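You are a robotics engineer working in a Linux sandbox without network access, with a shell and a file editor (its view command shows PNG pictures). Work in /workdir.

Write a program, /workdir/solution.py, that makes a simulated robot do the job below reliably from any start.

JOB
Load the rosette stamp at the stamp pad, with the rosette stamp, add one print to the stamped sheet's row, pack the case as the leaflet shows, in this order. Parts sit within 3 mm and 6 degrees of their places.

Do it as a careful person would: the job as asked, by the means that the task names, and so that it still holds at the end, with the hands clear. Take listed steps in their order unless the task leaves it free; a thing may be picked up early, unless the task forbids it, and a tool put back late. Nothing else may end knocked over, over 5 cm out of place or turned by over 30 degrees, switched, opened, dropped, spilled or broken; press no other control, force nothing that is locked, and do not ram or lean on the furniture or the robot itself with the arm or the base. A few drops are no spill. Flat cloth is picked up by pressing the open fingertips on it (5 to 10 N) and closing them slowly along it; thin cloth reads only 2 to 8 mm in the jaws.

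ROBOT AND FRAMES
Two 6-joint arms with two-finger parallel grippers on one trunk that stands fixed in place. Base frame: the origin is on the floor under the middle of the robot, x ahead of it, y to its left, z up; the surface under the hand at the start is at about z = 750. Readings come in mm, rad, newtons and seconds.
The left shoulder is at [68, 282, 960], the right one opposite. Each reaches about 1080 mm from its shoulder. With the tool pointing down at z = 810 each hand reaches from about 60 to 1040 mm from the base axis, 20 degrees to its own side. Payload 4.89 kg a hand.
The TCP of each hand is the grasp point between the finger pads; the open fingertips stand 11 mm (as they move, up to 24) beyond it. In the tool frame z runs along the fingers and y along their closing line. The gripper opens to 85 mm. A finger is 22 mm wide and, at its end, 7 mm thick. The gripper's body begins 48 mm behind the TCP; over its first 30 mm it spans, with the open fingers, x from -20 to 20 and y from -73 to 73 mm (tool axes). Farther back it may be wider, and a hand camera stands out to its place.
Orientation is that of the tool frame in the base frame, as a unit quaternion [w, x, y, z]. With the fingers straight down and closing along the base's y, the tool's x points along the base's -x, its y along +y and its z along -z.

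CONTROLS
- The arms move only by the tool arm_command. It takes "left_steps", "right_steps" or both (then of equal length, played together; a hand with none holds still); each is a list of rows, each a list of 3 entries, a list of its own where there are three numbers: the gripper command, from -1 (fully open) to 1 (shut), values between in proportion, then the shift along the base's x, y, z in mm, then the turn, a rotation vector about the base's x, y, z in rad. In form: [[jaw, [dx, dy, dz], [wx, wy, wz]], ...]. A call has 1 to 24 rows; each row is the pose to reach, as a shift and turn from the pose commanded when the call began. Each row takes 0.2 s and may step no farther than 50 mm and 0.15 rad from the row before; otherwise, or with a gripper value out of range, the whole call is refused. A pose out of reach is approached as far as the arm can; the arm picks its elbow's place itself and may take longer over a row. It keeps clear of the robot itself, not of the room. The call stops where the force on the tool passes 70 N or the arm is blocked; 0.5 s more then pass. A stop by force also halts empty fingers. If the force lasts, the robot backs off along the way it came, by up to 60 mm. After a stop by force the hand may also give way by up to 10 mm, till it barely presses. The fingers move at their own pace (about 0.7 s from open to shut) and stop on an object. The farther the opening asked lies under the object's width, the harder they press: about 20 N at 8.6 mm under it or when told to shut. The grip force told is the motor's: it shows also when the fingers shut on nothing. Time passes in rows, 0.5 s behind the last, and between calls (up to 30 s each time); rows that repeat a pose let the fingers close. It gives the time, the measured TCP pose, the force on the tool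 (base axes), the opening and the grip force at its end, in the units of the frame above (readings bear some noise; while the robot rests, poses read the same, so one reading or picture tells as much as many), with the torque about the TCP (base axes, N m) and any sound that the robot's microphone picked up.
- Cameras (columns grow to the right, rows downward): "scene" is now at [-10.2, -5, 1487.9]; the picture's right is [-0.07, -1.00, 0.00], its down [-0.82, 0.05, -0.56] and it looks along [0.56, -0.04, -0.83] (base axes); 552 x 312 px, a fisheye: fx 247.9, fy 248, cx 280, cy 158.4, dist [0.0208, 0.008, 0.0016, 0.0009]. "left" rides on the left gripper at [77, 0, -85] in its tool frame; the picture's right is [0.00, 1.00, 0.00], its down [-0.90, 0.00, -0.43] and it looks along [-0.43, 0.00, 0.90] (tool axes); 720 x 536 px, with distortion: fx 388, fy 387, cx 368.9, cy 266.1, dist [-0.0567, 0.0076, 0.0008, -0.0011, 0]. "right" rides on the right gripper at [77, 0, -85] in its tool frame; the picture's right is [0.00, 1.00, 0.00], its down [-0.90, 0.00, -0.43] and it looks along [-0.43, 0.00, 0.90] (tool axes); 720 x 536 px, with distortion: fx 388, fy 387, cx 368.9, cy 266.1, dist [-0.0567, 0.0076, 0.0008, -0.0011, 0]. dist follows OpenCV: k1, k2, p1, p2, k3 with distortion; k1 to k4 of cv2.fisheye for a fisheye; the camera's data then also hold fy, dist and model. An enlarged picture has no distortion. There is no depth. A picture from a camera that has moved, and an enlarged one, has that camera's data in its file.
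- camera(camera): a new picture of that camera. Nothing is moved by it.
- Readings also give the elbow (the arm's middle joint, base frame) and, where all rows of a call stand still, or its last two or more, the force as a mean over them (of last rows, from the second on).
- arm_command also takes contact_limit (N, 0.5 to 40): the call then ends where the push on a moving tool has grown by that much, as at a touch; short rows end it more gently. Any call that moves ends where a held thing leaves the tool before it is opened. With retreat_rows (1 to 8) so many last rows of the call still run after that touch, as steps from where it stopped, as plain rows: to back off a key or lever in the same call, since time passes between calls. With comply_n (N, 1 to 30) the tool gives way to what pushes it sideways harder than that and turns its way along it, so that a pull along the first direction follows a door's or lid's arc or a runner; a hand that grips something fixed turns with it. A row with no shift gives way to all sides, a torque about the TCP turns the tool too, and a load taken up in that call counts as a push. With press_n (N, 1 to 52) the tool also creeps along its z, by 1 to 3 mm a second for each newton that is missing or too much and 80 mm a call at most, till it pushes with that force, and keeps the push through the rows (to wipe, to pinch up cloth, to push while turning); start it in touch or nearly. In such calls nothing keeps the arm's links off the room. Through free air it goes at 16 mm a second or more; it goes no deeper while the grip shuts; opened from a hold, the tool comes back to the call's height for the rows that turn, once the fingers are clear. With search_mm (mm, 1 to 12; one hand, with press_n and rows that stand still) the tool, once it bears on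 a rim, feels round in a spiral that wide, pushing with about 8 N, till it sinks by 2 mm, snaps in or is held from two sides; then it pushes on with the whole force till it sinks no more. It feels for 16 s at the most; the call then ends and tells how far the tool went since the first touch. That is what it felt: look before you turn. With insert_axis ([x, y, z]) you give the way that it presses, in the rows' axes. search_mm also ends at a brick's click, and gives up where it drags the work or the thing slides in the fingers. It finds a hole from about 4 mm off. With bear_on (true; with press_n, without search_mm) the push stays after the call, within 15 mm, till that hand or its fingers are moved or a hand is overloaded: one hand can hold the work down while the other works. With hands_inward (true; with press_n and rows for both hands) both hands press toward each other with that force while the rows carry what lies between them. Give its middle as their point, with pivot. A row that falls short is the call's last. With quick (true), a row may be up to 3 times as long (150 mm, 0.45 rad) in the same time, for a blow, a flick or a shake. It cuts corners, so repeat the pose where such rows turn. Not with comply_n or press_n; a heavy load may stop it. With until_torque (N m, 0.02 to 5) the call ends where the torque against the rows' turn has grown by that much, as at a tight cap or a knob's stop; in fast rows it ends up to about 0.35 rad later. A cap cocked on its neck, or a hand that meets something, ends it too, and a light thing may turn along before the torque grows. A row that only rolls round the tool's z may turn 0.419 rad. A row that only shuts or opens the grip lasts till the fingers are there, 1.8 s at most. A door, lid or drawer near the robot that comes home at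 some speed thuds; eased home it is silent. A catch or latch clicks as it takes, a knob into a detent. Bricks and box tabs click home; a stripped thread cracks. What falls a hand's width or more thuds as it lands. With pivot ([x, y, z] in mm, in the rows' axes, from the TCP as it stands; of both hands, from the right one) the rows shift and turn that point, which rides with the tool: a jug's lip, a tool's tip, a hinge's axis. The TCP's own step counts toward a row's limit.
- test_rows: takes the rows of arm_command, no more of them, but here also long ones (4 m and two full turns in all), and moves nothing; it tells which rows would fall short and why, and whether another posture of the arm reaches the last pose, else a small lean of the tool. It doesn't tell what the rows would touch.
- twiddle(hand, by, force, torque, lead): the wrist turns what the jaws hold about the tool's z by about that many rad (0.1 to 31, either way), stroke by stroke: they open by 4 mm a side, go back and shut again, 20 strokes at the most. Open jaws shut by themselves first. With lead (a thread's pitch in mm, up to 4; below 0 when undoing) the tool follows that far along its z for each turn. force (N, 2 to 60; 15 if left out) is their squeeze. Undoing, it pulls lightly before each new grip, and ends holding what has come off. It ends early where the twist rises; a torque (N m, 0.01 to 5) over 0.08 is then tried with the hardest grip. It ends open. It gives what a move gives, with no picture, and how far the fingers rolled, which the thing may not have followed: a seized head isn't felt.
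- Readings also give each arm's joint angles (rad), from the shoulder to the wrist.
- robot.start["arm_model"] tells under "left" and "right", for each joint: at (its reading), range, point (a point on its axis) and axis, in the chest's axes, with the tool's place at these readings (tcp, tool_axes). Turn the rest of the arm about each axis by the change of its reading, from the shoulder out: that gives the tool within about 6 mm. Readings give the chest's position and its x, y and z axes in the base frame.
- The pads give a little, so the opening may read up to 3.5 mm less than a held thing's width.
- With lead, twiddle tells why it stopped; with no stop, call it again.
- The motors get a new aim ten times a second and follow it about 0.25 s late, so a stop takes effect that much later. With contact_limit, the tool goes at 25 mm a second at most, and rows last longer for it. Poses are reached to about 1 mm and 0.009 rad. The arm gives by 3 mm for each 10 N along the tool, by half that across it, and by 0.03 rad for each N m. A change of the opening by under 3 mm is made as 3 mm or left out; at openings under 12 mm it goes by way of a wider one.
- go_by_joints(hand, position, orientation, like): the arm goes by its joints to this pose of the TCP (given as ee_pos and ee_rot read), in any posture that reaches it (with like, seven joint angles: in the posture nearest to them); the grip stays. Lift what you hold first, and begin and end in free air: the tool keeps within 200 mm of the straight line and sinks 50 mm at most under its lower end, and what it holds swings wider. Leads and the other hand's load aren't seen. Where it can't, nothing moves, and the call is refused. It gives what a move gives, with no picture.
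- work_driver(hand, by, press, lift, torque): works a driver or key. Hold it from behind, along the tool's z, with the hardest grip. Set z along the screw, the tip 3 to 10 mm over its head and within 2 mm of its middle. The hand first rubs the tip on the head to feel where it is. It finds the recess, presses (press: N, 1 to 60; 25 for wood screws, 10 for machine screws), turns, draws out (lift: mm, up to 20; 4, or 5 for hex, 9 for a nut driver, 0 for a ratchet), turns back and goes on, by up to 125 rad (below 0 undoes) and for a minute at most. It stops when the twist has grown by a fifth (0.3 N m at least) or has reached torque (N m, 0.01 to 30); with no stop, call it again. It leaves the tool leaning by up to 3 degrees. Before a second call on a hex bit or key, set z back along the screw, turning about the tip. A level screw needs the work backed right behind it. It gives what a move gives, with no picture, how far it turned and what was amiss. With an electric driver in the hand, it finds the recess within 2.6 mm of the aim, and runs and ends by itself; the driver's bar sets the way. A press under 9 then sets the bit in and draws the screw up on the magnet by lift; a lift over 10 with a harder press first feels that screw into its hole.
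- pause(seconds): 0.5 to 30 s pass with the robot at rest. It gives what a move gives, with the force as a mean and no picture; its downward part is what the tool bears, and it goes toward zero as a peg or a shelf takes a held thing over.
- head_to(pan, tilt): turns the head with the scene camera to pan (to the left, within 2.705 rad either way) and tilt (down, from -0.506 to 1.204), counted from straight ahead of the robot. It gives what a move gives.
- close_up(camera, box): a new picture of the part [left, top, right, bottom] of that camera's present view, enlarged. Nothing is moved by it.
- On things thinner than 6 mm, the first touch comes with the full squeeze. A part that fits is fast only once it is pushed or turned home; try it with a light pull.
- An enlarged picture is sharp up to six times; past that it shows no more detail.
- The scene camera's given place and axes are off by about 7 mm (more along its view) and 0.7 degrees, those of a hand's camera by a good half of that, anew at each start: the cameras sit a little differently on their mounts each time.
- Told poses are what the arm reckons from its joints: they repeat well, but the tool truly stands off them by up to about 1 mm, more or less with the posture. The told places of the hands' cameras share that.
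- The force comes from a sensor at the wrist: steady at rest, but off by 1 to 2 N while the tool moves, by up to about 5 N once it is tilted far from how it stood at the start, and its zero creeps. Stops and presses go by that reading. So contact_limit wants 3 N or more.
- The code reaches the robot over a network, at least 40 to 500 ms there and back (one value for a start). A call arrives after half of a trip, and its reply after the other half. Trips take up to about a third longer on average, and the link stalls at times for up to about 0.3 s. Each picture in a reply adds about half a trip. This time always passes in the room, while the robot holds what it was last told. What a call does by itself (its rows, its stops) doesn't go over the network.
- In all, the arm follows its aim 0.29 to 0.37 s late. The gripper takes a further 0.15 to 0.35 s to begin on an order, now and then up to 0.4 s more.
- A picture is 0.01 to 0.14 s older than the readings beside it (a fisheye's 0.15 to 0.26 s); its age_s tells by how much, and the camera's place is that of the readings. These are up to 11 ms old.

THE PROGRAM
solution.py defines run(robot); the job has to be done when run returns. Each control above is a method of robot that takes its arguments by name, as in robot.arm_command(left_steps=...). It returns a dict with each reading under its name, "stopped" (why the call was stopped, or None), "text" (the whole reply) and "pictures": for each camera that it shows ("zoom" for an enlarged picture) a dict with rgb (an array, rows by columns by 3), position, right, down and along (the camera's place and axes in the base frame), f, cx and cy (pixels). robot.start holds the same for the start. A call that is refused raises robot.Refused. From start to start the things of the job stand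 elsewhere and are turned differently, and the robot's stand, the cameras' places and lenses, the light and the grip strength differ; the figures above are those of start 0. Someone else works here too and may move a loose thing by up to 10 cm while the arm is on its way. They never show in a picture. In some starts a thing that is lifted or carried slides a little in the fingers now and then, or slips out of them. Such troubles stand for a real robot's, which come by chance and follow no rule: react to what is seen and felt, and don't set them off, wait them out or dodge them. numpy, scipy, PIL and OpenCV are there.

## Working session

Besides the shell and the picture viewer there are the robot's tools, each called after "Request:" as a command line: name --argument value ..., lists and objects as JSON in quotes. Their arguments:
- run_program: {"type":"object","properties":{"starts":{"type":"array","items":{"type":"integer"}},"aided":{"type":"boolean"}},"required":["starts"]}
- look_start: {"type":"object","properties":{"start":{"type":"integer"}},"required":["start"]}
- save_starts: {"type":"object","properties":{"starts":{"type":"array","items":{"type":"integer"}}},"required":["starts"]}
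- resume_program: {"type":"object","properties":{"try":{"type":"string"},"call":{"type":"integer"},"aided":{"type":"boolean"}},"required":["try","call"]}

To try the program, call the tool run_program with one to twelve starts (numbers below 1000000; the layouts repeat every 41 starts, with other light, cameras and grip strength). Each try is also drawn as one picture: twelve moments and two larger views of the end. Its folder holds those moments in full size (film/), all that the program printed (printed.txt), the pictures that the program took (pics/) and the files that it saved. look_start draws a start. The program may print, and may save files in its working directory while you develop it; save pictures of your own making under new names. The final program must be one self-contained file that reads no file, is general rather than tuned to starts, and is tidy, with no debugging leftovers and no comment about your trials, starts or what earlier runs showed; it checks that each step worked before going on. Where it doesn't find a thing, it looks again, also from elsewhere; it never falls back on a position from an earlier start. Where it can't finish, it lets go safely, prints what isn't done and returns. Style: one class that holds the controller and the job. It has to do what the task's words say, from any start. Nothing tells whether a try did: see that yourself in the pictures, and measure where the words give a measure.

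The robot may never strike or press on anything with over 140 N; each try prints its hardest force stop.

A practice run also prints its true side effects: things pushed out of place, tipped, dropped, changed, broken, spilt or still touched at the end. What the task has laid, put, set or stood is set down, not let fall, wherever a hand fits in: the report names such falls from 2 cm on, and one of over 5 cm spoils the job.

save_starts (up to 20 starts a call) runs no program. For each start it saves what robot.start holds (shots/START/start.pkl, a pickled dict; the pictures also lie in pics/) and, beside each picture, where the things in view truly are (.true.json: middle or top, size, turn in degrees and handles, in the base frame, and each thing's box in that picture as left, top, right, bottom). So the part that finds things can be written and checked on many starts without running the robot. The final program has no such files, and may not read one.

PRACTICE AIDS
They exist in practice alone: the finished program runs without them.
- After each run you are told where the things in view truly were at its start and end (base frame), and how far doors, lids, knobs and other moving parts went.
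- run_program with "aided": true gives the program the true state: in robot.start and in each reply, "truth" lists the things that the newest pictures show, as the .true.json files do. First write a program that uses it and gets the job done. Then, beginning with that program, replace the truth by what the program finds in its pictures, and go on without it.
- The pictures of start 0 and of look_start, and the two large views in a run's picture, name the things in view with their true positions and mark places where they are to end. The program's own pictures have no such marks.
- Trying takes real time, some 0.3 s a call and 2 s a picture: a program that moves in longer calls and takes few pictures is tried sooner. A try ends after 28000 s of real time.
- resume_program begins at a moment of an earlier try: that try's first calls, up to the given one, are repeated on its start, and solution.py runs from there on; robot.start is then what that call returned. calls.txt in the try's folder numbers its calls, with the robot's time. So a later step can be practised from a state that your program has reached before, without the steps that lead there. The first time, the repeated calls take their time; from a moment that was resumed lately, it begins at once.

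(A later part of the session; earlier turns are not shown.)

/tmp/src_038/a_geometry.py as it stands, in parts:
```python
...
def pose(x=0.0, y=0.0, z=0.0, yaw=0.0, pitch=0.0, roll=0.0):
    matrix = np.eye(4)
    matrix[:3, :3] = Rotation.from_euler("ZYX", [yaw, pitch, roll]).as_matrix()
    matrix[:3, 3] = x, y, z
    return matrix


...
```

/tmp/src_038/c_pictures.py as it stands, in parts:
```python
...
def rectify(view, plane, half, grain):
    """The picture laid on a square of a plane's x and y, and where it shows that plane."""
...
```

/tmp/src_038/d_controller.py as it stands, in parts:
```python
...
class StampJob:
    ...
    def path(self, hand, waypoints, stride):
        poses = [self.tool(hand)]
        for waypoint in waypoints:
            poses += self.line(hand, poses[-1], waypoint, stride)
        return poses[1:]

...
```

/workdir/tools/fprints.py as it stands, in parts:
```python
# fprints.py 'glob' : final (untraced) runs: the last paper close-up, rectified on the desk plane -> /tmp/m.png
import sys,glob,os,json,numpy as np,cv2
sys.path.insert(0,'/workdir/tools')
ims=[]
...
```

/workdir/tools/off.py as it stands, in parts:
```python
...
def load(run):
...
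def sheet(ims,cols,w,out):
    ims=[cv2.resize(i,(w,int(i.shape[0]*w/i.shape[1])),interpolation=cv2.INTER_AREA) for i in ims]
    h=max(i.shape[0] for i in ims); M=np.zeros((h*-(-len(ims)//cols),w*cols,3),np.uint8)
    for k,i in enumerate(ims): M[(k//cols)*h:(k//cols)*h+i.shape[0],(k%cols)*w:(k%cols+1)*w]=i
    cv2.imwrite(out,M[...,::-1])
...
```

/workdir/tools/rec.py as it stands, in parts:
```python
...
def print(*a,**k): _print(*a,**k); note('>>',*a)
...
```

Request:
run_program --starts '[1021,1024,1025,1026,1027,1028,1029,1030,1031,1032,1033,1034]'

```text
start 1021: the program ran to its end; ended at 695 s after 325 calls; force stops 0; side effects: none; picture: runs/038_start1021/film.png
truly, at the start (base frame, mm): rosette stamp middle [754.0, 264.0, 763.0], turned 87.0 degrees; stamp pad middle [758.0, 379.0, 757.0], turned -72.0 degrees; stamped sheet middle [672.0, 110.0, 750.0], its own corners [[524.0, 215.0, 750.0], [523.0, 5.0, 750.0], [820.0, 4.0, 750.0], [821.0, 214.0, 750.0]], 100% lying open; stamp case middle [447.0, -151.0, 756.0], turned 128.0 degrees; stamp pad lid middle [757.0, 378.0, 758.0], turned -72.0 degrees; star stamp middle [630.0, 311.0, 763.0], turned 26.0 degrees; heart stamp middle [771.0, -84.0, 767.0], turned -57.0 degrees; sun stamp middle [772.0, -131.0, 767.0], turned -93.0 degrees; moon stamp middle [778.0, -172.0, 767.0], turned -64.0 degrees; flower stamp middle [729.0, -89.0, 767.0], turned -57.0 degrees; arrow stamp middle [732.0, -176.0, 767.0], turned -74.0 degrees; clear hood middle [627.0, -148.0, 778.0], turned -90.0 degrees; leaf stamp middle [728.0, -137.0, 767.0], turned -60.0 degrees; drop stamp middle [738.0, -219.0, 767.0], turned -108.0 degrees; invoice middle [605.0, -375.0, 750.0], its own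 corners [[496.0, -307.0, 750.0], [504.0, -454.0, 750.0], [714.0, -443.0, 750.0], [706.0, -296.0, 750.0]], 100% lying open; picture stamp tray middle [755.0, -153.0, 756.0], turned -86.0 degrees
truly, at the end (base frame, mm): stamp pad middle [489.0, -205.0, 763.0], turned 128.0 degrees; stamped sheet middle [672.0, 110.0, 750.0], its own corners [[524.0, 215.0, 750.0], [523.0, 5.0, 750.0], [820.0, 4.0, 750.0], [821.0, 214.0, 750.0]], 100% lying open; stamp case middle [447.0, -151.0, 756.0], turned 128.0 degrees; stamp pad lid middle [489.0, -204.0, 764.0], turned 127.0 degrees; star stamp middle [408.0, -133.0, 769.0], turned -16.0 degrees; heart stamp middle [387.0, -106.0, 769.0], turned 127.0 degrees; sun stamp middle [367.0, -81.0, 769.0], turned -172.0 degrees; flower stamp middle [439.0, -109.0, 769.0], turned -88.0 degrees; arrow stamp middle [419.0, -83.0, 769.0], turned 127.0 degrees; clear hood middle [446.0, -151.0, 784.0], turned -52.0 degrees; seal press lever middle [570.0, -812.0, 832.0], turned to -0.0 degrees (shut 0.0, open 31.0); rocker blotter middle [530.0, -565.0, 778.0], turned -84.0 degrees; seal press die middle [570.0, -757.0, 770.0], slid to -0.0 (shut 0.0, open 4.0); seal press middle [570.0, -805.0, 778.0], turned 180.0 degrees; phrase stamp middle [630.0, -535.0, 794.0], turned -95.0 degrees; felt pen cap middle [619.0, -721.0, 758.0], turned -10.0 degrees
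truly, parts that move: red ink pad lid turns from 0 (shut) to 125 (open) degrees: -0 at the start, -0 to -0 on the way, -0 at the end; pre-inked stamp top slides from 0 (shut) to 8 (open) mm: -0 at the start, -0 to -0 on the way, -0 at the end; blue ink pad lid turns from 0 (shut) to 125 (open) degrees: -0 at the start, -0 to -0 on the way, -0 at the end; seal press lever turns from 0 (shut) to 31 (open) degrees: -0 at the start, -0 to -0 on the way, -0 at the end; phrase stamp wheel turns from 0 (shut) to 270 (open) degrees: 0 at the start, 0 to 0 on the way, 0 at the end; seal press die slides from 0 (shut) to 4 (open) mm: -0 at the start, -0 to -0 on the way, -0 at the end
The print is made and the case is packed.

start 1024: the program ran to its end; ended at 852 s after 400 calls; force stops 0; side effects: none; picture: runs/038_start1024/film.png
truly, at the start (base frame, mm): rosette stamp middle [900.0, 259.0, 763.0], turned -154.0 degrees; stamp pad middle [885.0, 377.0, 757.0], turned -75.0 degrees; stamped sheet middle [772.0, 109.0, 750.0], its own corners [[624.0, 215.0, 750.0], [623.0, 5.0, 750.0], [920.0, 4.0, 750.0], [921.0, 214.0, 750.0]], 100% lying open; stamp case middle [546.0, -118.0, 756.0], turned 78.0 degrees; stamp pad lid middle [884.0, 376.0, 758.0], turned -75.0 degrees; star stamp middle [784.0, 288.0, 763.0], turned -167.0 degrees; heart stamp middle [879.0, -62.0, 767.0], turned -69.0 degrees; sun stamp middle [870.0, -108.0, 767.0], turned -105.0 degrees; moon stamp middle [868.0, -150.0, 767.0], turned -75.0 degrees; flower stamp middle [836.0, -59.0, 767.0], turned -68.0 degrees; arrow stamp middle [822.0, -144.0, 767.0], turned -85.0 degrees; clear hood middle [695.0, -148.0, 778.0], turned -90.0 degrees; drop stamp middle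 [819.0, -188.0, 767.0], turned -119.0 degrees; leaf stamp middle [825.0, -106.0, 767.0], turned -72.0 degrees; invoice middle [705.0, -375.0, 750.0], its own corners [[596.0, -307.0, 750.0], [604.0, -455.0, 750.0], [814.0, -444.0, 750.0], [806.0, -296.0, 750.0]], 100% lying open; picture stamp tray middle [849.0, -126.0, 756.0], turned -97.0 degrees
truly, at the end (base frame, mm): rosette stamp middle [528.0, -108.0, 769.0], turned 78.0 degrees; stamp pad middle [534.0, -185.0, 763.0], turned 78.0 degrees; stamped sheet middle [772.0, 109.0, 750.0], its own corners [[624.0, 215.0, 750.0], [623.0, 5.0, 750.0], [920.0, 4.0, 750.0], [921.0, 214.0, 750.0]], 100% lying open; stamp case middle [546.0, -118.0, 756.0], turned 78.0 degrees; stamp pad lid middle [535.0, -185.0, 764.0], turned 78.0 degrees; star stamp middle [535.0, -76.0, 769.0], turned 79.0 degrees; heart stamp middle [542.0, -43.0, 769.0], turned 78.0 degrees; sun stamp middle [550.0, -11.0, 769.0], turned -72.0 degrees; flower stamp middle [574.0, -85.0, 769.0], turned -67.0 degrees; arrow stamp middle [582.0, -52.0, 769.0], turned 77.0 degrees; clear hood middle [547.0, -118.0, 784.0], turned -102.0 degrees; rocker blotter middle [630.0, -565.0, 778.0], turned -84.0 degrees; seal press lever middle [670.0, -813.0, 832.0], turned to -0.0 degrees (shut 0.0, open 31.0)
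truly, parts that move: seal press lever turns from 0 (shut) to 31 (open) degrees: -0 at the start, -0 to -0 on the way, -0 at the end; red ink pad lid turns from 0 (shut) to 125 (open) degrees: -0 at the start, -0 to -0 on the way, -0 at the end; phrase stamp wheel turns from 0 (shut) to 270 (open) degrees: 0 at the start, 0 to 0 on the way, 0 at the end; pre-inked stamp top slides from 0 (shut) to 8 (open) mm: -0 at the start, -0 to -0 on the way, -0 at the end; blue ink pad lid turns from 0 (shut) to 125 (open) degrees: -0 at the start, -0 to -0 on the way, -0 at the end
Trying again: the lid slipped out of the fingers.
Trying again: the lid does not sit right.
The print is made and the case is packed.

start 1025: the program ran to its end; ended at 1246 s after 391 calls; force stops 0; side effects: lilac stamp on the floor; picture: runs/038_start1025/film.png
truly, at the start (base frame, mm): rosette stamp middle [869.0, 141.0, 763.0], turned -109.0 degrees; stamp pad middle [818.0, 233.0, 757.0], turned -59.0 degrees; stamped sheet middle [772.0, 9.0, 750.0], its own corners [[624.0, 115.0, 750.0], [623.0, -95.0, 750.0], [920.0, -96.0, 750.0], [921.0, 114.0, 750.0]], 100% lying open; stamp case middle [561.0, -235.0, 756.0], turned -85.0 degrees; stamp pad lid middle [817.0, 233.0, 758.0], turned -59.0 degrees; star stamp middle [627.0, 168.0, 763.0], turned -60.0 degrees; heart stamp middle [880.0, -197.0, 767.0], turned -70.0 degrees; sun stamp middle [870.0, -243.0, 767.0], turned -106.0 degrees; moon stamp middle [867.0, -284.0, 767.0], turned -77.0 degrees; flower stamp middle [838.0, -193.0, 767.0], turned -70.0 degrees; arrow stamp middle [822.0, -278.0, 767.0], turned -87.0 degrees; clear hood middle [706.0, -248.0, 778.0], turned -82.0 degrees; leaf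 stamp middle [826.0, -239.0, 767.0], turned -73.0 degrees; drop stamp middle [817.0, -321.0, 767.0], turned -121.0 degrees; picture stamp tray middle [848.0, -260.0, 756.0], turned -99.0 degrees; tick stamp middle [860.0, -330.0, 767.0], turned -100.0 degrees
truly, at the end (base frame, mm): stamp pad middle [537.0, 41.0, 757.0], turned -16.0 degrees; stamped sheet middle [772.0, 9.0, 750.0], its own corners [[624.0, 115.0, 750.0], [623.0, -95.0, 750.0], [920.0, -96.0, 750.0], [921.0, 114.0, 750.0]], 100% lying open; stamp case middle [561.0, -235.0, 756.0], turned -85.0 degrees; stamp pad lid middle [534.0, 191.0, 756.0], turned -16.0 degrees; star stamp middle [627.0, 168.0, 763.0], turned -60.0 degrees; heart stamp middle [880.0, -197.0, 767.0], turned -70.0 degrees; sun stamp middle [870.0, -243.0, 767.0], turned -106.0 degrees; flower stamp middle [838.0, -193.0, 767.0], turned -70.0 degrees; clear hood middle [706.0, -248.0, 778.0], turned -82.0 degrees; rocker blotter middle [630.0, -665.0, 778.0], turned -84.0 degrees
truly, parts that move: red ink pad lid turns from 0 (shut) to 125 (open) degrees: -0 at the start, -0 to -0 on the way, -0 at the end
Trying again: the rosette slipped out of the fingers.
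Trying again: the rosette is nowhere to be seen.
Trying again: the rosette is nowhere to be seen.
Trying again: the rosette is nowhere to be seen.
Trying again: the rosette is nowhere to be seen.
Trying again: the rosette is nowhere to be seen.
Trying again: the rosette is nowhere to be seen.
Trying again: the rosette is nowhere to be seen.
Trying again: the rosette is nowhere to be seen.
Stopped: the rosette is nowhere to be seen.
Not done: free both hands for packing; pack the pad; pack the lid; pack the rosette; pack the star; find the stamps in the tray; pack the heart; pack the sun; pack the moon; pack the flower; pack the arrow; pack the hood.

start 1026: the program ran to its end; ended at 714 s after 329 calls; force stops 0; side effects: none; picture: runs/038_start1026/film.png
truly, at the start (base frame, mm): rosette stamp middle [835.0, 108.0, 763.0], turned -130.0 degrees; stamp pad middle [925.0, 215.0, 757.0], turned -89.0 degrees; stamped sheet middle [772.0, -41.0, 750.0], its own corners [[624.0, 65.0, 750.0], [623.0, -145.0, 750.0], [920.0, -146.0, 750.0], [921.0, 64.0, 750.0]], 100% lying open; stamp case middle [552.0, -278.0, 756.0], turned -93.0 degrees; stamp pad lid middle [923.0, 215.0, 758.0], turned -89.0 degrees; star stamp middle [752.0, 164.0, 763.0], turned 61.0 degrees; heart stamp middle [876.0, -233.0, 767.0], turned -64.0 degrees; sun stamp middle [871.0, -279.0, 767.0], turned -100.0 degrees; moon stamp middle [873.0, -321.0, 767.0], turned -70.0 degrees; flower stamp middle [834.0, -233.0, 767.0], turned -63.0 degrees; arrow stamp middle [827.0, -319.0, 767.0], turned -80.0 degrees; clear hood middle [736.0, -277.0, 778.0], turned -89.0 degrees; invoice middle [705.0, -525.0, 750.0], its own corners [[596.0, -457.0, 750.0],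 [604.0, -605.0, 750.0], [814.0, -594.0, 750.0], [806.0, -446.0, 750.0]], 100% lying open; drop stamp middle [828.0, -363.0, 767.0], turned -114.0 degrees; leaf stamp middle [827.0, -281.0, 767.0], turned -67.0 degrees; tick stamp middle [871.0, -367.0, 767.0], turned -94.0 degrees
truly, at the end (base frame, mm): rosette stamp middle [572.0, -284.0, 769.0], turned 86.0 degrees; stamp pad middle [557.0, -210.0, 763.0], turned -93.0 degrees; stamped sheet middle [772.0, -41.0, 750.0], its own corners [[624.0, 65.0, 750.0], [623.0, -145.0, 750.0], [920.0, -146.0, 750.0], [921.0, 64.0, 750.0]], 100% lying open; stamp case middle [552.0, -278.0, 756.0], turned -93.0 degrees; stamp pad lid middle [556.0, -210.0, 764.0], turned -93.0 degrees; star stamp middle [570.0, -318.0, 769.0], turned -20.0 degrees; heart stamp middle [568.0, -351.0, 769.0], turned -93.0 degrees; sun stamp middle [566.0, -384.0, 769.0], turned -153.0 degrees; moon stamp middle [532.0, -283.0, 769.0], turned -93.0 degrees; flower stamp middle [529.0, -315.0, 769.0], turned -166.0 degrees; arrow stamp middle [529.0, -349.0, 769.0], turned -94.0 degrees; clear hood middle [553.0, -278.0, 784.0], turned -93.0 degrees; rocker blotter middle [630.0, -715.0, 778.0], turned -84.0 degrees
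truly, parts that move: red ink pad lid turns from 0 (shut) to 125 (open) degrees: -0 at the start, -0 to -0 on the way, -0 at the end; phrase stamp wheel turns from 0 (shut) to 270 (open) degrees: 0 at the start, 0 to 0 on the way, 0 at the end; blue ink pad lid turns from 0 (shut) to 125 (open) degrees: -0 at the start, -0 to -0 on the way, -0 at the end
Trying again: the fingers did not close on the rosette.
The print is made and the case is packed.

start 1027: the program ran to its end; ended at 629 s after 309 calls; force stops 0; side effects: none; picture: runs/038_start1027/film.png
truly, at the start (base frame, mm): rosette stamp middle [846.0, 258.0, 763.0], turned -105.0 degrees; stamp pad middle [718.0, 374.0, 757.0], turned -26.0 degrees; stamped sheet middle [722.0, 109.0, 750.0], its own corners [[574.0, 215.0, 750.0], [573.0, 5.0, 750.0], [870.0, 4.0, 750.0], [871.0, 214.0, 750.0]], 100% lying open; stamp case middle [516.0, -160.0, 756.0], turned -86.0 degrees; stamp pad lid middle [718.0, 372.0, 758.0], turned -26.0 degrees; star stamp middle [690.0, 266.0, 763.0], turned 90.0 degrees; heart stamp middle [827.0, -58.0, 767.0], turned -61.0 degrees; sun stamp middle [824.0, -104.0, 767.0], turned -97.0 degrees; moon stamp middle [827.0, -146.0, 767.0], turned -68.0 degrees; flower stamp middle [784.0, -60.0, 767.0], turned -61.0 degrees; arrow stamp middle [781.0, -146.0, 767.0], turned -78.0 degrees; clear hood middle [663.0, -157.0, 778.0], turned -86.0 degrees; drop stamp middle [784.0, -190.0, 767.0], turned -112.0 degrees; leaf stamp middle [779.0, -108.0, 767.0], turned -64.0 degrees; invoice middle [655.0, -375.0, 750.0], its own corners [[546.0, -307.0, 750.0], [554.0, -455.0, 750.0], [764.0, -444.0, 750.0], [756.0, -296.0, 750.0]], 100% lying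 open; picture stamp tray middle [805.0, -125.0, 756.0], turned -90.0 degrees
truly, at the end (base frame, mm): rosette stamp middle [537.0, -164.0, 769.0], turned 94.0 degrees; stamp pad middle [511.0, -93.0, 763.0], turned -86.0 degrees; stamped sheet middle [722.0, 109.0, 750.0], its own corners [[574.0, 215.0, 750.0], [573.0, 5.0, 750.0], [870.0, 4.0, 750.0], [871.0, 214.0, 750.0]], 100% lying open; stamp case middle [516.0, -160.0, 756.0], turned -86.0 degrees; stamp pad lid middle [511.0, -93.0, 764.0], turned -86.0 degrees; star stamp middle [539.0, -197.0, 769.0], turned 57.0 degrees; heart stamp middle [541.0, -230.0, 769.0], turned -85.0 degrees; sun stamp middle [544.0, -263.0, 769.0], turned -177.0 degrees; flower stamp middle [500.0, -200.0, 769.0], turned -14.0 degrees; arrow stamp middle [501.0, -232.0, 769.0], turned -86.0 degrees; clear hood middle [516.0, -160.0, 784.0], turned -86.0 degrees; rocker blotter middle [580.0, -565.0, 778.0], turned -84.0 degrees; seal press lever middle [620.0, -813.0, 832.0], turned to -0.0 degrees (shut 0.0, open 31.0); seal press die middle [620.0, -757.0, 770.0], slid to -0.0 (shut 0.0, open 4.0); seal press middle [620.0, -805.0, 778.0], turned 180.0 degrees; phrase stamp middle [680.0, -535.0, 794.0], turned -95.0 degrees
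truly, parts that move: red ink pad lid turns from 0 (shut) to 125 (open) degrees: -0 at the start, -0 to -0 on the way, -0 at the end; seal press lever turns from 0 (shut) to 31 (open) degrees: -0 at the start, -0 to -0 on the way, -0 at the end; phrase stamp wheel turns from 0 (shut) to 270 (open) degrees: 0 at the start, 0 to 0 on the way, 0 at the end; pre-inked stamp top slides from 0 (shut) to 8 (open) mm: -0 at the start, -0 to -0 on the way, -0 at the end; blue ink pad lid turns from 0 (shut) to 125 (open) degrees: -0 at the start, -0 to -0 on the way, -0 at the end; seal press die slides from 0 (shut) to 4 (open) mm: -0 at the start, -0 to -0 on the way, -0 at the end
The print is made and the case is packed.

start 1028: the program ran to its end; ended at 659 s after 319 calls; force stops 0; side effects: none; picture: runs/038_start1028/film.png
truly, at the start (base frame, mm): rosette stamp middle [964.0, 96.0, 763.0], turned -119.0 degrees; stamp pad middle [887.0, 194.0, 757.0], turned -64.0 degrees; stamped sheet middle [822.0, -41.0, 750.0], its own corners [[674.0, 65.0, 750.0], [673.0, -145.0, 750.0], [970.0, -146.0, 750.0], [971.0, 64.0, 750.0]], 100% lying open; stamp case middle [614.0, -314.0, 756.0], turned -73.0 degrees; stamp pad lid middle [886.0, 193.0, 758.0], turned -64.0 degrees; star stamp middle [715.0, 178.0, 763.0], turned -159.0 degrees; heart stamp middle [919.0, -235.0, 767.0], turned -57.0 degrees; sun stamp middle [920.0, -281.0, 767.0], turned -93.0 degrees; moon stamp middle [927.0, -322.0, 767.0], turned -63.0 degrees; flower stamp middle [877.0, -240.0, 767.0], turned -56.0 degrees; arrow stamp middle [881.0, -327.0, 767.0], turned -73.0 degrees; clear hood middle [774.0, -290.0, 778.0], turned -90.0 degrees; invoice middle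 [755.0, -525.0, 750.0], its own corners [[646.0, -457.0, 750.0], [654.0, -605.0, 750.0], [864.0, -594.0, 750.0], [856.0, -446.0, 750.0]], 100% lying open; leaf stamp middle [876.0, -288.0, 767.0], turned -59.0 degrees; drop stamp middle [887.0, -370.0, 767.0], turned -107.0 degrees; picture stamp tray middle [903.0, -303.0, 756.0], turned -85.0 degrees
truly, at the end (base frame, mm): rosette stamp middle [635.0, -314.0, 769.0], turned 108.0 degrees; stamp pad middle [594.0, -250.0, 763.0], turned -73.0 degrees; stamped sheet middle [822.0, -41.0, 750.0], its own corners [[674.0, 65.0, 750.0], [673.0, -145.0, 750.0], [970.0, -146.0, 750.0], [971.0, 64.0, 750.0]], 100% lying open; stamp case middle [614.0, -314.0, 756.0], turned -73.0 degrees; stamp pad lid middle [593.0, -250.0, 764.0], turned -72.0 degrees; star stamp middle [645.0, -344.0, 769.0], turned 144.0 degrees; heart stamp middle [654.0, -376.0, 769.0], turned -72.0 degrees; sun stamp middle [665.0, -408.0, 769.0], turned -133.0 degrees; moon stamp middle [597.0, -325.0, 769.0], turned -72.0 degrees; flower stamp middle [607.0, -357.0, 769.0], turned -72.0 degrees; arrow stamp middle [616.0, -388.0, 769.0], turned -72.0 degrees; clear hood middle [614.0, -314.0, 784.0], turned -73.0 degrees
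The print is made and the case is packed.

start 1029: the program ran to its end; ended at 682 s after 327 calls; force stops 0; side effects: none; picture: runs/038_start1029/film.png
truly, at the start (base frame, mm): rosette stamp middle [828.0, 293.0, 763.0], turned -148.0 degrees; stamp pad middle [774.0, 418.0, 757.0], turned -56.0 degrees; stamped sheet middle [722.0, 109.0, 750.0], its own corners [[574.0, 215.0, 750.0], [573.0, 5.0, 750.0], [870.0, 4.0, 750.0], [871.0, 214.0, 750.0]], 100% lying open; stamp case middle [548.0, -129.0, 756.0], turned -92.0 degrees; stamp pad lid middle [773.0, 417.0, 758.0], turned -56.0 degrees; star stamp middle [627.0, 243.0, 763.0], turned 140.0 degrees; heart stamp middle [827.0, -58.0, 767.0], turned -61.0 degrees; sun stamp middle [824.0, -104.0, 767.0], turned -97.0 degrees; moon stamp middle [827.0, -146.0, 767.0], turned -68.0 degrees; flower stamp middle [784.0, -60.0, 767.0], turned -61.0 degrees; arrow stamp middle [781.0, -146.0, 767.0], turned -78.0 degrees; clear hood middle [693.0, -127.0, 778.0], turned -90.0 degrees; drop stamp middle [784.0, -190.0, 767.0], turned -112.0 degrees; invoice middle [655.0, -375.0, 750.0], its own corners [[546.0, -307.0, 750.0], [554.0, -455.0, 750.0], [764.0, -444.0, 750.0], [756.0, -296.0, 750.0]], 100% lying open; leaf stamp middle [779.0, -108.0, 767.0], turned -64.0 degrees; tick stamp middle [827.0, -192.0, 767.0], turned -91.0 degrees
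truly, at the end (base frame, mm): rosette stamp middle [568.0, -136.0, 769.0], turned 88.0 degrees; stamp pad middle [550.0, -62.0, 763.0], turned -92.0 degrees; stamped sheet middle [722.0, 109.0, 750.0], its own corners [[574.0, 215.0, 750.0], [573.0, 5.0, 750.0], [870.0, 4.0, 750.0], [871.0, 214.0, 750.0]], 100% lying open; stamp case middle [548.0, -130.0, 756.0], turned -92.0 degrees; stamp pad lid middle [549.0, -62.0, 764.0], turned -91.0 degrees; star stamp middle [567.0, -169.0, 769.0], turned 53.0 degrees; heart stamp middle [567.0, -202.0, 769.0], turned -91.0 degrees; sun stamp middle [565.0, -235.0, 769.0], turned -62.0 degrees; flower stamp middle [528.0, -167.0, 769.0], turned -20.0 degrees; arrow stamp middle [526.0, -200.0, 769.0], turned -92.0 degrees; clear hood middle [548.0, -130.0, 784.0], turned -92.0 degrees; rocker blotter middle [580.0, -565.0, 778.0], turned -84.0 degrees; seal press lever middle [620.0, -813.0, 832.0], turned to -0.0 degrees (shut 0.0, open 31.0); seal press die middle [620.0, -757.0, 770.0], slid to -0.0 (shut 0.0, open 4.0); seal press middle [620.0, -805.0, 778.0], turned 180.0 degrees; phrase stamp middle [680.0, -535.0, 794.0], turned -95.0 degrees
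truly, parts that move: red ink pad lid turns from 0 (shut) to 125 (open) degrees: -0 at the start, -0 to -0 on the way, -0 at the end; seal press lever turns from 0 (shut) to 31 (open) degrees: -0 at the start, -0 to -0 on the way, -0 at the end; seal press die slides from 0 (shut) to 4 (open) mm: -0 at the start, -0 to -0 on the way, -0 at the end
The print is made and the case is packed.

start 1030: the program ran to its end; ended at 639 s after 333 calls; force stops 0; side effects: none; picture: runs/038_start1030/film.png
truly, at the start (base frame, mm): rosette stamp middle [826.0, 183.0, 763.0], turned -93.0 degrees; stamp pad middle [856.0, 296.0, 757.0], turned -29.0 degrees; stamped sheet middle [722.0, 59.0, 750.0], its own corners [[574.0, 165.0, 750.0], [573.0, -45.0, 750.0], [870.0, -46.0, 750.0], [871.0, 164.0, 750.0]], 100% lying open; stamp case middle [563.0, -219.0, 756.0], turned -91.0 degrees; stamp pad lid middle [855.0, 295.0, 758.0], turned -29.0 degrees; star stamp middle [652.0, 221.0, 763.0], turned 103.0 degrees; heart stamp middle [826.0, -124.0, 767.0], turned -65.0 degrees; sun stamp middle [820.0, -171.0, 767.0], turned -101.0 degrees; moon stamp middle [821.0, -212.0, 767.0], turned -71.0 degrees; flower stamp middle [783.0, -124.0, 767.0], turned -65.0 degrees; arrow stamp middle [775.0, -210.0, 767.0], turned -81.0 degrees; clear hood middle [679.0, -181.0, 778.0], turned -92.0 degrees; leaf stamp middle [775.0, -171.0, 767.0], turned -68.0 degrees; drop stamp middle [775.0, -254.0, 767.0], turned -116.0 degrees; invoice middle [655.0, -425.0, 750.0], its own corners [[546.0, -357.0, 750.0], [554.0, -505.0, 750.0], [764.0, -494.0, 750.0], [756.0, -346.0, 750.0]], 100% lying open; picture stamp tray middle [800.0, -190.0, 756.0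], turned -94.0 degrees
truly, at the end (base frame, mm): rosette stamp middle [584.0, -225.0, 769.0], turned -91.0 degrees; stamp pad middle [564.0, -152.0, 763.0], turned -91.0 degrees; stamped sheet middle [722.0, 59.0, 750.0], its own corners [[574.0, 165.0, 750.0], [573.0, -45.0, 750.0], [870.0, -46.0, 750.0], [871.0, 164.0, 750.0]], 100% lying open; stamp case middle [563.0, -219.0, 756.0], turned -91.0 degrees; stamp pad lid middle [563.0, -152.0, 764.0], turned -90.0 degrees; star stamp middle [583.0, -259.0, 769.0], turned 53.0 degrees; heart stamp middle [583.0, -292.0, 769.0], turned -91.0 degrees; sun stamp middle [582.0, -324.0, 769.0], turned 179.0 degrees; moon stamp middle [543.0, -225.0, 769.0], turned -90.0 degrees; flower stamp middle [543.0, -258.0, 769.0], turned -163.0 degrees; arrow stamp middle [543.0, -291.0, 769.0], turned -91.0 degrees; clear hood middle [563.0, -220.0, 784.0], turned -90.0 degrees; rocker blotter middle [580.0, -615.0, 778.0], turned -84.0 degrees; seal press lever middle [620.0, -863.0, 832.0], turned to -0.0 degrees (shut 0.0, open 31.0); seal press die middle [620.0, -807.0, 770.0], slid to -0.0 (shut 0.0, open 4.0); phrase stamp middle [680.0, -585.0, 794.0], turned -95.0 degrees
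truly, parts that move: red ink pad lid turns from 0 (shut) to 125 (open) degrees: -0 at the start, -0 to -0 on the way, -0 at the end; seal press lever turns from 0 (shut) to 31 (open) degrees: -0 at the start, -0 to -0 on the way, -0 at the end; seal press die slides from 0 (shut) to 4 (open) mm: -0 at the start, -0 to -0 on the way, -0 at the end
The print is made and the case is packed.

start 1031: the program ran to its end; ended at 703 s after 321 calls; force stops 0; side effects: none; picture: runs/038_start1031/film.png
truly, at the start (base frame, mm): rosette stamp middle [799.0, 270.0, 763.0], turned -120.0 degrees; stamp pad middle [845.0, 359.0, 757.0], turned -79.0 degrees; stamped sheet middle [722.0, 109.0, 750.0], its own corners [[574.0, 215.0, 750.0], [573.0, 5.0, 750.0], [870.0, 4.0, 750.0], [871.0, 214.0, 750.0]], 100% lying open; stamp case middle [498.0, -143.0, 756.0], turned -83.0 degrees; stamp pad lid middle [844.0, 359.0, 758.0], turned -79.0 degrees; star stamp middle [624.0, 306.0, 763.0], turned -90.0 degrees; heart stamp middle [827.0, -58.0, 767.0], turned -61.0 degrees; sun stamp middle [824.0, -104.0, 767.0], turned -97.0 degrees; moon stamp middle [827.0, -146.0, 767.0], turned -68.0 degrees; flower stamp middle [784.0, -60.0, 767.0], turned -61.0 degrees; arrow stamp middle [781.0, -146.0, 767.0], turned -78.0 degrees; clear hood middle [680.0, -152.0, 778.0], turned -83.0 degrees; leaf stamp middle [779.0, -108.0, 767.0], turned -64.0 degrees; drop stamp middle [784.0, -190.0, 767.0], turned -112.0 degrees; invoice middle [655.0, -375.0, 750.0], its own corners [[546.0, -307.0, 750.0], [554.0, -455.0, 750.0], [764.0, -444.0, 750.0], [756.0, -296.0, 750.0]], 100% lying open; picture stamp tray middle [805.0, -125.0, 756.0], turned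 -90.0 degrees
truly, at the end (base frame, mm): rosette stamp middle [519.0, -147.0, 769.0], turned 96.0 degrees; stamp pad middle [490.0, -76.0, 763.0], turned -84.0 degrees; stamped sheet middle [722.0, 109.0, 750.0], its own corners [[574.0, 215.0, 750.0], [573.0, 5.0, 750.0], [870.0, 4.0, 750.0], [871.0, 214.0, 750.0]], 100% lying open; stamp case middle [498.0, -143.0, 756.0], turned -83.0 degrees; stamp pad lid middle [489.0, -76.0, 764.0], turned -84.0 degrees; star stamp middle [522.0, -180.0, 769.0], turned -156.0 degrees; heart stamp middle [526.0, -212.0, 769.0], turned -83.0 degrees; sun stamp middle [531.0, -245.0, 769.0], turned -173.0 degrees; moon stamp middle [479.0, -151.0, 769.0], turned -84.0 degrees; flower stamp middle [483.0, -184.0, 769.0], turned -11.0 degrees; arrow stamp middle [486.0, -217.0, 769.0], turned -83.0 degrees; clear hood middle [498.0, -143.0, 784.0], turned -83.0 degrees; rocker blotter middle [580.0, -565.0, 778.0], turned -84.0 degrees; seal press lever middle [620.0, -813.0, 832.0], turned to -0.0 degrees (shut 0.0, open 31.0); seal press die middle [620.0, -757.0, 770.0], slid to -0.0 (shut 0.0, open 4.0); seal press middle [620.0, -805.0, 778.0], turned 180.0 degrees
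truly, parts that move: red ink pad lid turns from 0 (shut) to 125 (open) degrees: -0 at the start, -0 to -0 on the way, -0 at the end; pre-inked stamp top slides from 0 (shut) to 8 (open) mm: -0 at the start, -0 to -0 on the way, -0 at the end; blue ink pad lid turns from 0 (shut) to 125 (open) degrees: -0 at the start, -0 to -0 on the way, -0 at the end; seal press lever turns from 0 (shut) to 31 (open) degrees: -0 at the start, -0 to -0 on the way, -0 at the end; seal press die slides from 0 (shut) to 4 (open) mm: -0 at the start, -0 to -0 on the way, -0 at the end; phrase stamp wheel turns from 0 (shut) to 270 (open) degrees: 0 at the start, 0 to 0 on the way, 0 at the end
Trying again: the fingers did not close on the arrow.
The print is made and the case is packed.

start 1032: the program ran to its end; ended at 774 s after 320 calls; force stops 0; side effects: none; picture: runs/038_start1032/film.png
truly, at the start (base frame, mm): rosette stamp middle [863.0, 46.0, 763.0], turned -100.0 degrees; stamp pad middle [839.0, 141.0, 757.0], turned -41.0 degrees; stamped sheet middle [722.0, -91.0, 750.0], its own corners [[574.0, 15.0, 750.0], [573.0, -195.0, 750.0], [870.0, -196.0, 750.0], [871.0, 14.0, 750.0]], 100% lying open; stamp case middle [514.0, -356.0, 756.0], turned -114.0 degrees; stamp pad lid middle [838.0, 140.0, 758.0], turned -41.0 degrees; star stamp middle [718.0, 94.0, 763.0], turned -141.0 degrees; heart stamp middle [827.0, -258.0, 767.0], turned -61.0 degrees; sun stamp middle [824.0, -304.0, 767.0], turned -97.0 degrees; moon stamp middle [827.0, -346.0, 767.0], turned -68.0 degrees; flower stamp middle [784.0, -260.0, 767.0], turned -61.0 degrees; arrow stamp middle [781.0, -346.0, 767.0], turned -78.0 degrees; clear hood middle [684.0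, -358.0, 778.0], turned -88.0 degrees; drop stamp middle [784.0, -390.0, 767.0], turned -112.0 degrees; leaf stamp middle [779.0, -308.0, 767.0], turned -64.0 degrees; invoice middle [655.0, -575.0, 750.0], its own corners [[546.0, -507.0, 750.0], [554.0, -655.0, 750.0], [764.0, -644.0, 750.0], [756.0, -496.0, 750.0]], 100% lying open; picture stamp tray middle [805.0, -325.0, 756.0], turned -90.0 degrees
truly, at the end (base frame, mm): rosette stamp middle [530.0, -368.0, 769.0], turned -114.0 degrees; stamp pad middle [541.0, -294.0, 763.0], turned -113.0 degrees; stamped sheet middle [722.0, -91.0, 750.0], its own corners [[574.0, 15.0, 750.0], [573.0, -195.0, 750.0], [870.0, -196.0, 750.0], [871.0, 14.0, 750.0]], 100% lying open; stamp case middle [514.0, -356.0, 756.0], turned -114.0 degrees; stamp pad lid middle [540.0, -294.0, 764.0], turned -114.0 degrees; star stamp middle [516.0, -399.0, 769.0], turned -114.0 degrees; heart stamp middle [503.0, -429.0, 769.0], turned -114.0 degrees; sun stamp middle [489.0, -460.0, 769.0], turned -54.0 degrees; moon stamp middle [494.0, -353.0, 769.0], turned -114.0 degrees; flower stamp middle [480.0, -383.0, 769.0], turned -42.0 degrees; arrow stamp middle [466.0, -413.0, 769.0], turned -114.0 degrees; clear hood middle [514.0, -356.0, 784.0], turned -114.0 degrees; rocker blotter middle [580.0, -765.0, 778.0], turned -84.0 degrees; phrase stamp middle [680.0, -735.0, 794.0], turned -95.0 degrees
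truly, parts that move: red ink pad lid turns from 0 (shut) to 125 (open) degrees: -0 at the start, -0 to -0 on the way, -0 at the end; phrase stamp wheel turns from 0 (shut) to 270 (open) degrees: 0 at the start, 0 to 0 on the way, 0 at the end; pre-inked stamp top slides from 0 (shut) to 8 (open) mm: -0 at the start, -0 to -0 on the way, -0 at the end; blue ink pad lid turns from 0 (shut) to 125 (open) degrees: -0 at the start, -0 to -0 on the way, -0 at the end
Trying again: the pad is not where it was seen.
The print is made and the case is packed.

start 1033: the program ran to its end; ended at 804 s after 343 calls; force stops 0; side effects: none; picture: runs/038_start1033/film.png
truly, at the start (base frame, mm): rosette stamp middle [931.0, 107.0, 763.0], turned -140.0 degrees; stamp pad middle [875.0, 265.0, 757.0], turned -49.0 degrees; stamped sheet middle [822.0, -41.0, 750.0], its own corners [[674.0, 65.0, 750.0], [673.0, -145.0, 750.0], [970.0, -146.0, 750.0], [971.0, 64.0, 750.0]], 100% lying open; stamp case middle [640.0, -300.0, 756.0], turned -103.0 degrees; stamp pad lid middle [874.0, 264.0, 758.0], turned -49.0 degrees; star stamp middle [800.0, 131.0, 763.0], turned 100.0 degrees; heart stamp middle [927.0, -208.0, 767.0], turned -61.0 degrees; sun stamp middle [924.0, -255.0, 767.0], turned -97.0 degrees; moon stamp middle [927.0, -296.0, 767.0], turned -68.0 degrees; flower stamp middle [884.0, -210.0, 767.0], turned -61.0 degrees; arrow stamp middle [881.0, -297.0, 767.0], turned -78.0 degrees; clear hood middle [785.0, -279.0, 778.0], turned -92.0 degrees; leaf stamp middle [879.0, -258.0, 767.0], turned -64.0 degrees; drop stamp middle [884.0, -340.0, 767.0], turned -112.0 degrees; invoice middle [755.0, -525.0, 750.0], its own corners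 [[646.0, -457.0, 750.0], [654.0, -605.0, 750.0], [864.0, -594.0, 750.0], [856.0, -446.0, 750.0]], 100% lying open; picture stamp tray middle [905.0, -275.0, 756.0], turned -90.0 degrees
truly, at the end (base frame, mm): rosette stamp middle [658.0, -310.0, 769.0], turned 77.0 degrees; stamp pad middle [655.0, -235.0, 763.0], turned -102.0 degrees; stamped sheet middle [824.0, -37.0, 750.0], its own corners [[673.0, 63.0, 750.0], [679.0, -147.0, 750.0], [976.0, -137.0, 750.0], [969.0, 73.0, 750.0]], 100% lying open; stamp case middle [640.0, -300.0, 756.0], turned -103.0 degrees; stamp pad lid middle [654.0, -234.0, 764.0], turned -102.0 degrees; star stamp middle [650.0, -342.0, 769.0], turned 41.0 degrees; heart stamp middle [644.0, -374.0, 769.0], turned -103.0 degrees; sun stamp middle [637.0, -406.0, 769.0], turned -42.0 degrees; moon stamp middle [619.0, -301.0, 769.0], turned -102.0 degrees; flower stamp middle [612.0, -333.0, 769.0], turned -103.0 degrees; arrow stamp middle [605.0, -365.0, 769.0], turned -103.0 degrees; clear hood middle [640.0, -299.0, 784.0], turned -103.0 degrees
truly, parts that move: red ink pad lid turns from 0 (shut) to 125 (open) degrees: -0 at the start, -0 to -0 on the way, -0 at the end; phrase stamp wheel turns from 0 (shut) to 270 (open) degrees: 0 at the start, 0 to 0 on the way, 0 at the end
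Trying again: the sheet has been moved.
Trying again: the fingers did not close on the flower.
The print is made and the case is packed.

start 1034: the program ran to its end; ended at 625 s after 325 calls; force stops 0; side effects: none; picture: runs/038_start1034/film.png
truly, at the start (base frame, mm): rosette stamp middle [884.0, 212.0, 763.0], turned -128.0 degrees; stamp pad middle [816.0, 305.0, 757.0], turned -57.0 degrees; stamped sheet middle [822.0, 9.0, 750.0], its own corners [[674.0, 115.0, 750.0], [673.0, -95.0, 750.0], [970.0, -96.0, 750.0], [971.0, 114.0, 750.0]], 100% lying open; stamp case middle [646.0, -260.0, 756.0], turned -96.0 degrees; stamp pad lid middle [814.0, 304.0, 758.0], turned -57.0 degrees; star stamp middle [700.0, 194.0, 763.0], turned 73.0 degrees; heart stamp middle [923.0, -139.0, 767.0], turned -60.0 degrees; sun stamp middle [921.0, -185.0, 767.0], turned -96.0 degrees; moon stamp middle [925.0, -227.0, 767.0], turned -67.0 degrees; flower stamp middle [880.0, -141.0, 767.0], turned -60.0 degrees; arrow stamp middle [879.0, -228.0, 767.0], turned -77.0 degrees; clear hood middle [783.0, -245.0, 778.0], turned -88.0 degrees; invoice middle [755.0, -475.0, 750.0], its own corners [[646.0, -407.0, 750.0], [654.0, -555.0, 750.0], [864.0, -544.0, 750.0], [856.0, -396.0, 750.0]], 100% lying open; drop stamp middle [882.0, -271.0, 767.0], turned -111.0 degrees; leaf stamp middle [876.0, -189.0, 767.0], turned -63.0 degrees; tick stamp middle [926.0, -272.0, 767.0], turned -90.0 degrees
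truly, at the end (base frame, mm): rosette stamp middle [666.0, -268.0, 769.0], turned 85.0 degrees; stamp pad middle [652.0, -192.0, 763.0], turned -96.0 degrees; stamped sheet middle [822.0, 9.0, 750.0], its own corners [[674.0, 115.0, 750.0], [673.0, -95.0, 750.0], [970.0, -96.0, 750.0], [971.0, 114.0, 750.0]], 100% lying open; stamp case middle [646.0, -260.0, 756.0], turned -96.0 degrees; stamp pad lid middle [650.0, -192.0, 764.0], turned -95.0 degrees; star stamp middle [662.0, -301.0, 769.0], turned -25.0 degrees; heart stamp middle [659.0, -333.0, 769.0], turned -96.0 degrees; sun stamp middle [656.0, -366.0, 769.0], turned -156.0 degrees; moon stamp middle [626.0, -264.0, 769.0], turned -94.0 degrees; flower stamp middle [623.0, -297.0, 769.0], turned -23.0 degrees; arrow stamp middle [619.0, -330.0, 769.0], turned -95.0 degrees; clear hood middle [647.0, -259.0, 784.0], turned -96.0 degrees; rocker blotter middle [680.0, -665.0, 778.0], turned -84.0 degrees
truly, parts that move: red ink pad lid turns from 0 (shut) to 125 (open) degrees: -0 at the start, -0 to -0 on the way, -0 at the end; phrase stamp wheel turns from 0 (shut) to 270 (open) degrees: 0 at the start, 0 to 0 on the way, 0 at the end; blue ink pad lid turns from 0 (shut) to 125 (open) degrees: -0 at the start, -0 to -0 on the way, -0 at the end
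The print is made and the case is packed.
```

```bash
cd /workdir; python3 - <<'EOF'
import glob,json,numpy as np,os
for f in sorted(glob.glob('runs/038_start1025/pics/*.json')):
    b=os.path.basename(f)
    if not 138<int(b[:3])<156: continue
    c=json.load(open(f)); p=np.array(c['position']); r,dn,a=(np.array(c[k]) for k in('right','down','along'))
    ray=a+r*(360-c['cx'])/c['f']+dn*(268-c['cy'])/c['f']; q=p+ray*(760-p[2])/ray[2]
    print(b[:-5],p.round(),'->',q[:2].round(),round(c['f']))
EOF
for t in runs/0[23]*_start*/trace.txt; do awk -v T=$t '/ pressed /{n++} /SETBACK the rosette slipped/{getline; getline; if(n>0) print substr(T,6,12), n, substr($0,1,120)}' $t; done | head -40
```

```text
144_left [814.  53. 922.] -> [942.   8.] 388
145_zoom [814.  52. 922.] -> [898.  27.] 950
147_left [ 484.  309. 1083.] -> [601. 306.] 388
151_left [ 484.  309. 1083.] -> [603. 307.] 388
153_zoom [513. 311. 934.] -> [541. 313.] 1423
155_left [ 479.  310. 1131.] -> [615. 309.] 388
020_start21/ 2 #113 t229 exam rosette True [953.6 72.6 750.6 | 24.8 t0.0] 0.99 true [954.0, 73.0] 750.0 -155.0 t0
020_start31/ 2 #148 t313 exam rosette False guess [500.2 -183.8 750.0 | 68.9 t0.0] 1.00 true [534.0, -119.0] 750.0 -102.0 t0
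020_start37/ 1 #104 t237 exam rosette False guess [553.0 215.5 750.0 | 128.2 t0.0] 0.97 true [477.0, 244.0] 762.0 131.0 t0
021_start2/t 2 #115 t218 exam pad True [495.3 252.1 750.3 | -17.0 t0.0] 0.87 true [495.0, 252.0] 750.0 -17.0 t0
028_start125 1 #103 t209 exam rosette True [582.1 220.0 750.8 | 72.0 t0.0] 0.99 true [583.0, 219.0] 750.0 -108.0 t1
028_start125 3 #212 t420 exam rosette False guess [506.6 226.6 750.0 | -17.2 t0.0] 0.76 true [493.0, 260.0] 739.0 -131.0 t111
028_start130 1 #91 t201 exam rosette True [837.8 -68.0 751.4 | 59.0 t0.0] 0.97 true [838.0, -69.0] 750.0 -121.0 t0
028_start131 2 #129 t288 exam rosette False guess [603.9 110.0 750.0 | 55.9 t0.0] 0.40 true [700.0, 65.0] 741.0 -117.0 t111
028_start131 2 #144 t322 exam rosette True [691.9 80.0 765.4 | 134.0 t111.0] 0.87 true [700.0, 71.0] 739.0 -102.0 t110
028_start132 2 #134 t263 spot [521.9 -33.7 750.0 | 0.0 t0.0]
028_start133 2 #206 t414 exam rosette True [602.4 47.1 750.5 | -45.4 t0.0] 1.00 true [602.0, 47.0] 750.0 135.0 t0
029_start137 1 #105 t219 exam rosette True [796.5 76.2 750.7 | 57.1 t0.0] 1.00 true [796.0, 76.0] 750.0 -123.0 t0
029_start137 1 #117 t246 exam rosette True [502.1 81.3 762.0 | 44.0 t0.0] 1.00 true [502.0, 81.0] 762.0 -136.0 t0
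029_start137 3 #220 t448 exam rosette False guess [517.6 213.8 750.0 | -30.7 t0.0] 0.99 true [517.0, 282.0] 750.0 175.0 t0
029_start140 1 #107 t260 exam rosette True [952.9 125.1 751.2 | 62.1 t0.0] 0.98 true [953.0, 126.0] 750.0 -118.0 t0
029_start143 1 #130 t274 exam rosette True [905.3 -73.9 751.3 | 60.5 t0.0] 1.00 true [905.0, -75.0] 750.0 -119.0 t0
029_start143 3 #176 t364 spot [485.6 51.3 750.0 | 0.0 t0.0]
029_start143 3 #265 t558 exam rosette True [575.8 -186.4 751.0 | -65.3 t0.0] 1.00 true [575.0, -187.0] 750.0 115.0 t0
029_start144 1 #120 t247 exam rosette True [544.2 -9.7 762.3 | 26.0 t0.0] 1.00 true [544.0, -10.0] 762.0 -154.0 t0
029_start144 3 #277 t547 exam rosette False guess [643.2 269.9 750.0 | -49.6 t0.0] 0.79 true [644.0, 382.0] 738.0 -153.0 t111
029_start144 3 #311 t640 exam rosette False guess [619.7 330.4 750.0 | -118.6 t0.0] 1.00 true [640.0, 382.0] 750.0 -107.0 t180
029_start145 1 #141 t345 exam rosette True [737.3 78.8 751.0 | -59.7 t0.0] 1.00 true [737.0, 79.0] 750.0 -60.0 t0
029_start145 1 #155 t376 exam rosette False guess [601.6 94.3 750.0 | -26.5 t0.0] 0.68 true [567.0, 78.0] 762.0 -25.0 t0
029_start146 2 #167 t369 exam rosette False guess [568.3 -154.3 750.0 | -49.4 t0.0] 1.00 true [594.0, -76.0] 740.0 118.0 t111
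029_start146 2 #202 t452 exam rosette False guess [545.7 -30.2 750.0 | -8.1 t0.0] 1.00 true [497.0, -46.0] 738.0 80.0 t111
029_start146 2    #226 STOP stopped in row 3 (left hand): the held thing left the tool; the commanded pose is now the measured one
029_start147 1 #90 t201 exam rosette True [955.4 23.4 751.2 | 30.4 t0.0] 0.98 true [955.0, 24.0] 750.0 -149.0 t0
029_start147 1 #100 t222 exam rosette False guess [657.6 38.4 750.0 | 13.5 t0.0] 1.00 true [644.0, -21.0] 742.0 161.0 t111
033_start161 1 #126 t286 exam rosette False guess [616.9 139.5 750.0 | 38.5 t0.0] 0.71 true [645.0, 120.0] 739.0 -115.0 t110
033_start161 2 #174 t412 exam rosette False guess [565.7 142.8 750.0 | 65.1 t0.0] 0.60 true [687.0, 90.0] 741.0 -112.0 t111
033_start163 2 #223 t486 exam rosette True [527.7 -102.7 757.9 | -101.5 t18.0] 0.71 true [527.0, -107.0] 753.0 79.0 t23
033_start164 2 #226 t454 exam rosette False guess [555.1 104.5 750.0 | -41.8 t0.0] 1.00 true [578.0, 183.0] 739.0 174.0 t111
034_start167 2 #165 t398 spot [539.0 -89.0 750.0 | 0.0 t0.0]
034_start167 2 #181 t439 spot [539.0 -89.0 750.0 | 0.0 t0.0]
034_start168 1 #93 t209 exam rosette True [585.8 137.1 750.1 | 10.9 t0.0] 1.00 true [585.0, 138.0] 750.0 -169.0 t0
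034_start168 3 #194 t428 exam rosette False guess [520.3 364.6 750.0 | -49.9 t0.0] 0.98 true [593.0, 389.0] 738.0 88.0 t111
034_start170 1 #99 t210 exam rosette False guess [508.0 141.4 750.0 | 4.5 t0.0] 0.47 true [641.0, 39.0] 741.0 -109.0 t111
034_start170 1 #128 t295 exam rosette True [473.6 81.9 750.6 | -99.4 t0.0] 1.00 true [473.0, 82.0] 750.0 -99.0 t0
034_start170 1 #138 t313 exam rosette True [480.4 91.3 750.4 | -63.0 t0.0] 1.00 true [480.0, 92.0] 750.0 117.0 t0
034_start171 2 #145 t319 spot [407.4 14.1 750.0 | 0.0 t0.0]
```

```bash
cd /workdir && cat > /tmp/g.py <<'EOF'
import sys; sys.path.insert(0,'/workdir/tools')
from off import *
C=[('029_start137',105,796,76),('028_start130',91,838,-69),('029_start147',90,955,24),('029_start143',130,905,-75),('029_start145',141,737,79),('029_start140',107,953,126),('028_start133',206,602,47),('020_start21',113,954,73),('029_start147',100,650,10),('028_start131',129,690,70)]
ims=[]
for run,k,x,y in C:
    j,log,V,X=load(run); best=None
    for n in sorted(V):
        if n<k+9 or n>k+70: continue
        v=V[n](); im,sh=rectify(v,pose(x,y,750),45,0.45); sc=v.focal[0]/np.linalg.norm(v.camera[:3,3]-[x,y,750])
        c=im[60:140,60:140]; clean=(c.min(2)>0.6*c.max(2)).mean()
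        q=sh.mean()*min(sc,2)*clean**3
        if best is None or q>best[0]: best=q,n,im
    im=best[2]; im=np.ascontiguousarray(np.clip(im*225/np.percentile(im,80),0,255).astype(np.uint8)); cv2.putText(im,f'{run[:3]}_{run[9:]} {best[1]}',(5,15),0,0.5,(255,0,0),1); ims.append(im)
sheet(ims,5,200,'/tmp/m.png')
EOF
python3 /tmp/g.py
```

```text
/tmp/g.py:13: RuntimeWarning: invalid value encountered in divide
  im=best[2]; im=np.ascontiguousarray(np.clip(im*225/np.percentile(im,80),0,255).astype(np.uint8)); cv2.putText(im,f'{run[:3]}_{run[9:]} {best[1]}',(5,15),0,0.5,(255,0,0),1); ims.append(im)
/tmp/g.py:13: RuntimeWarning: invalid value encountered in cast
  im=best[2]; im=np.ascontiguousarray(np.clip(im*225/np.percentile(im,80),0,255).astype(np.uint8)); cv2.putText(im,f'{run[:3]}_{run[9:]} {best[1]}',(5,15),0,0.5,(255,0,0),1); ims.append(im)
```

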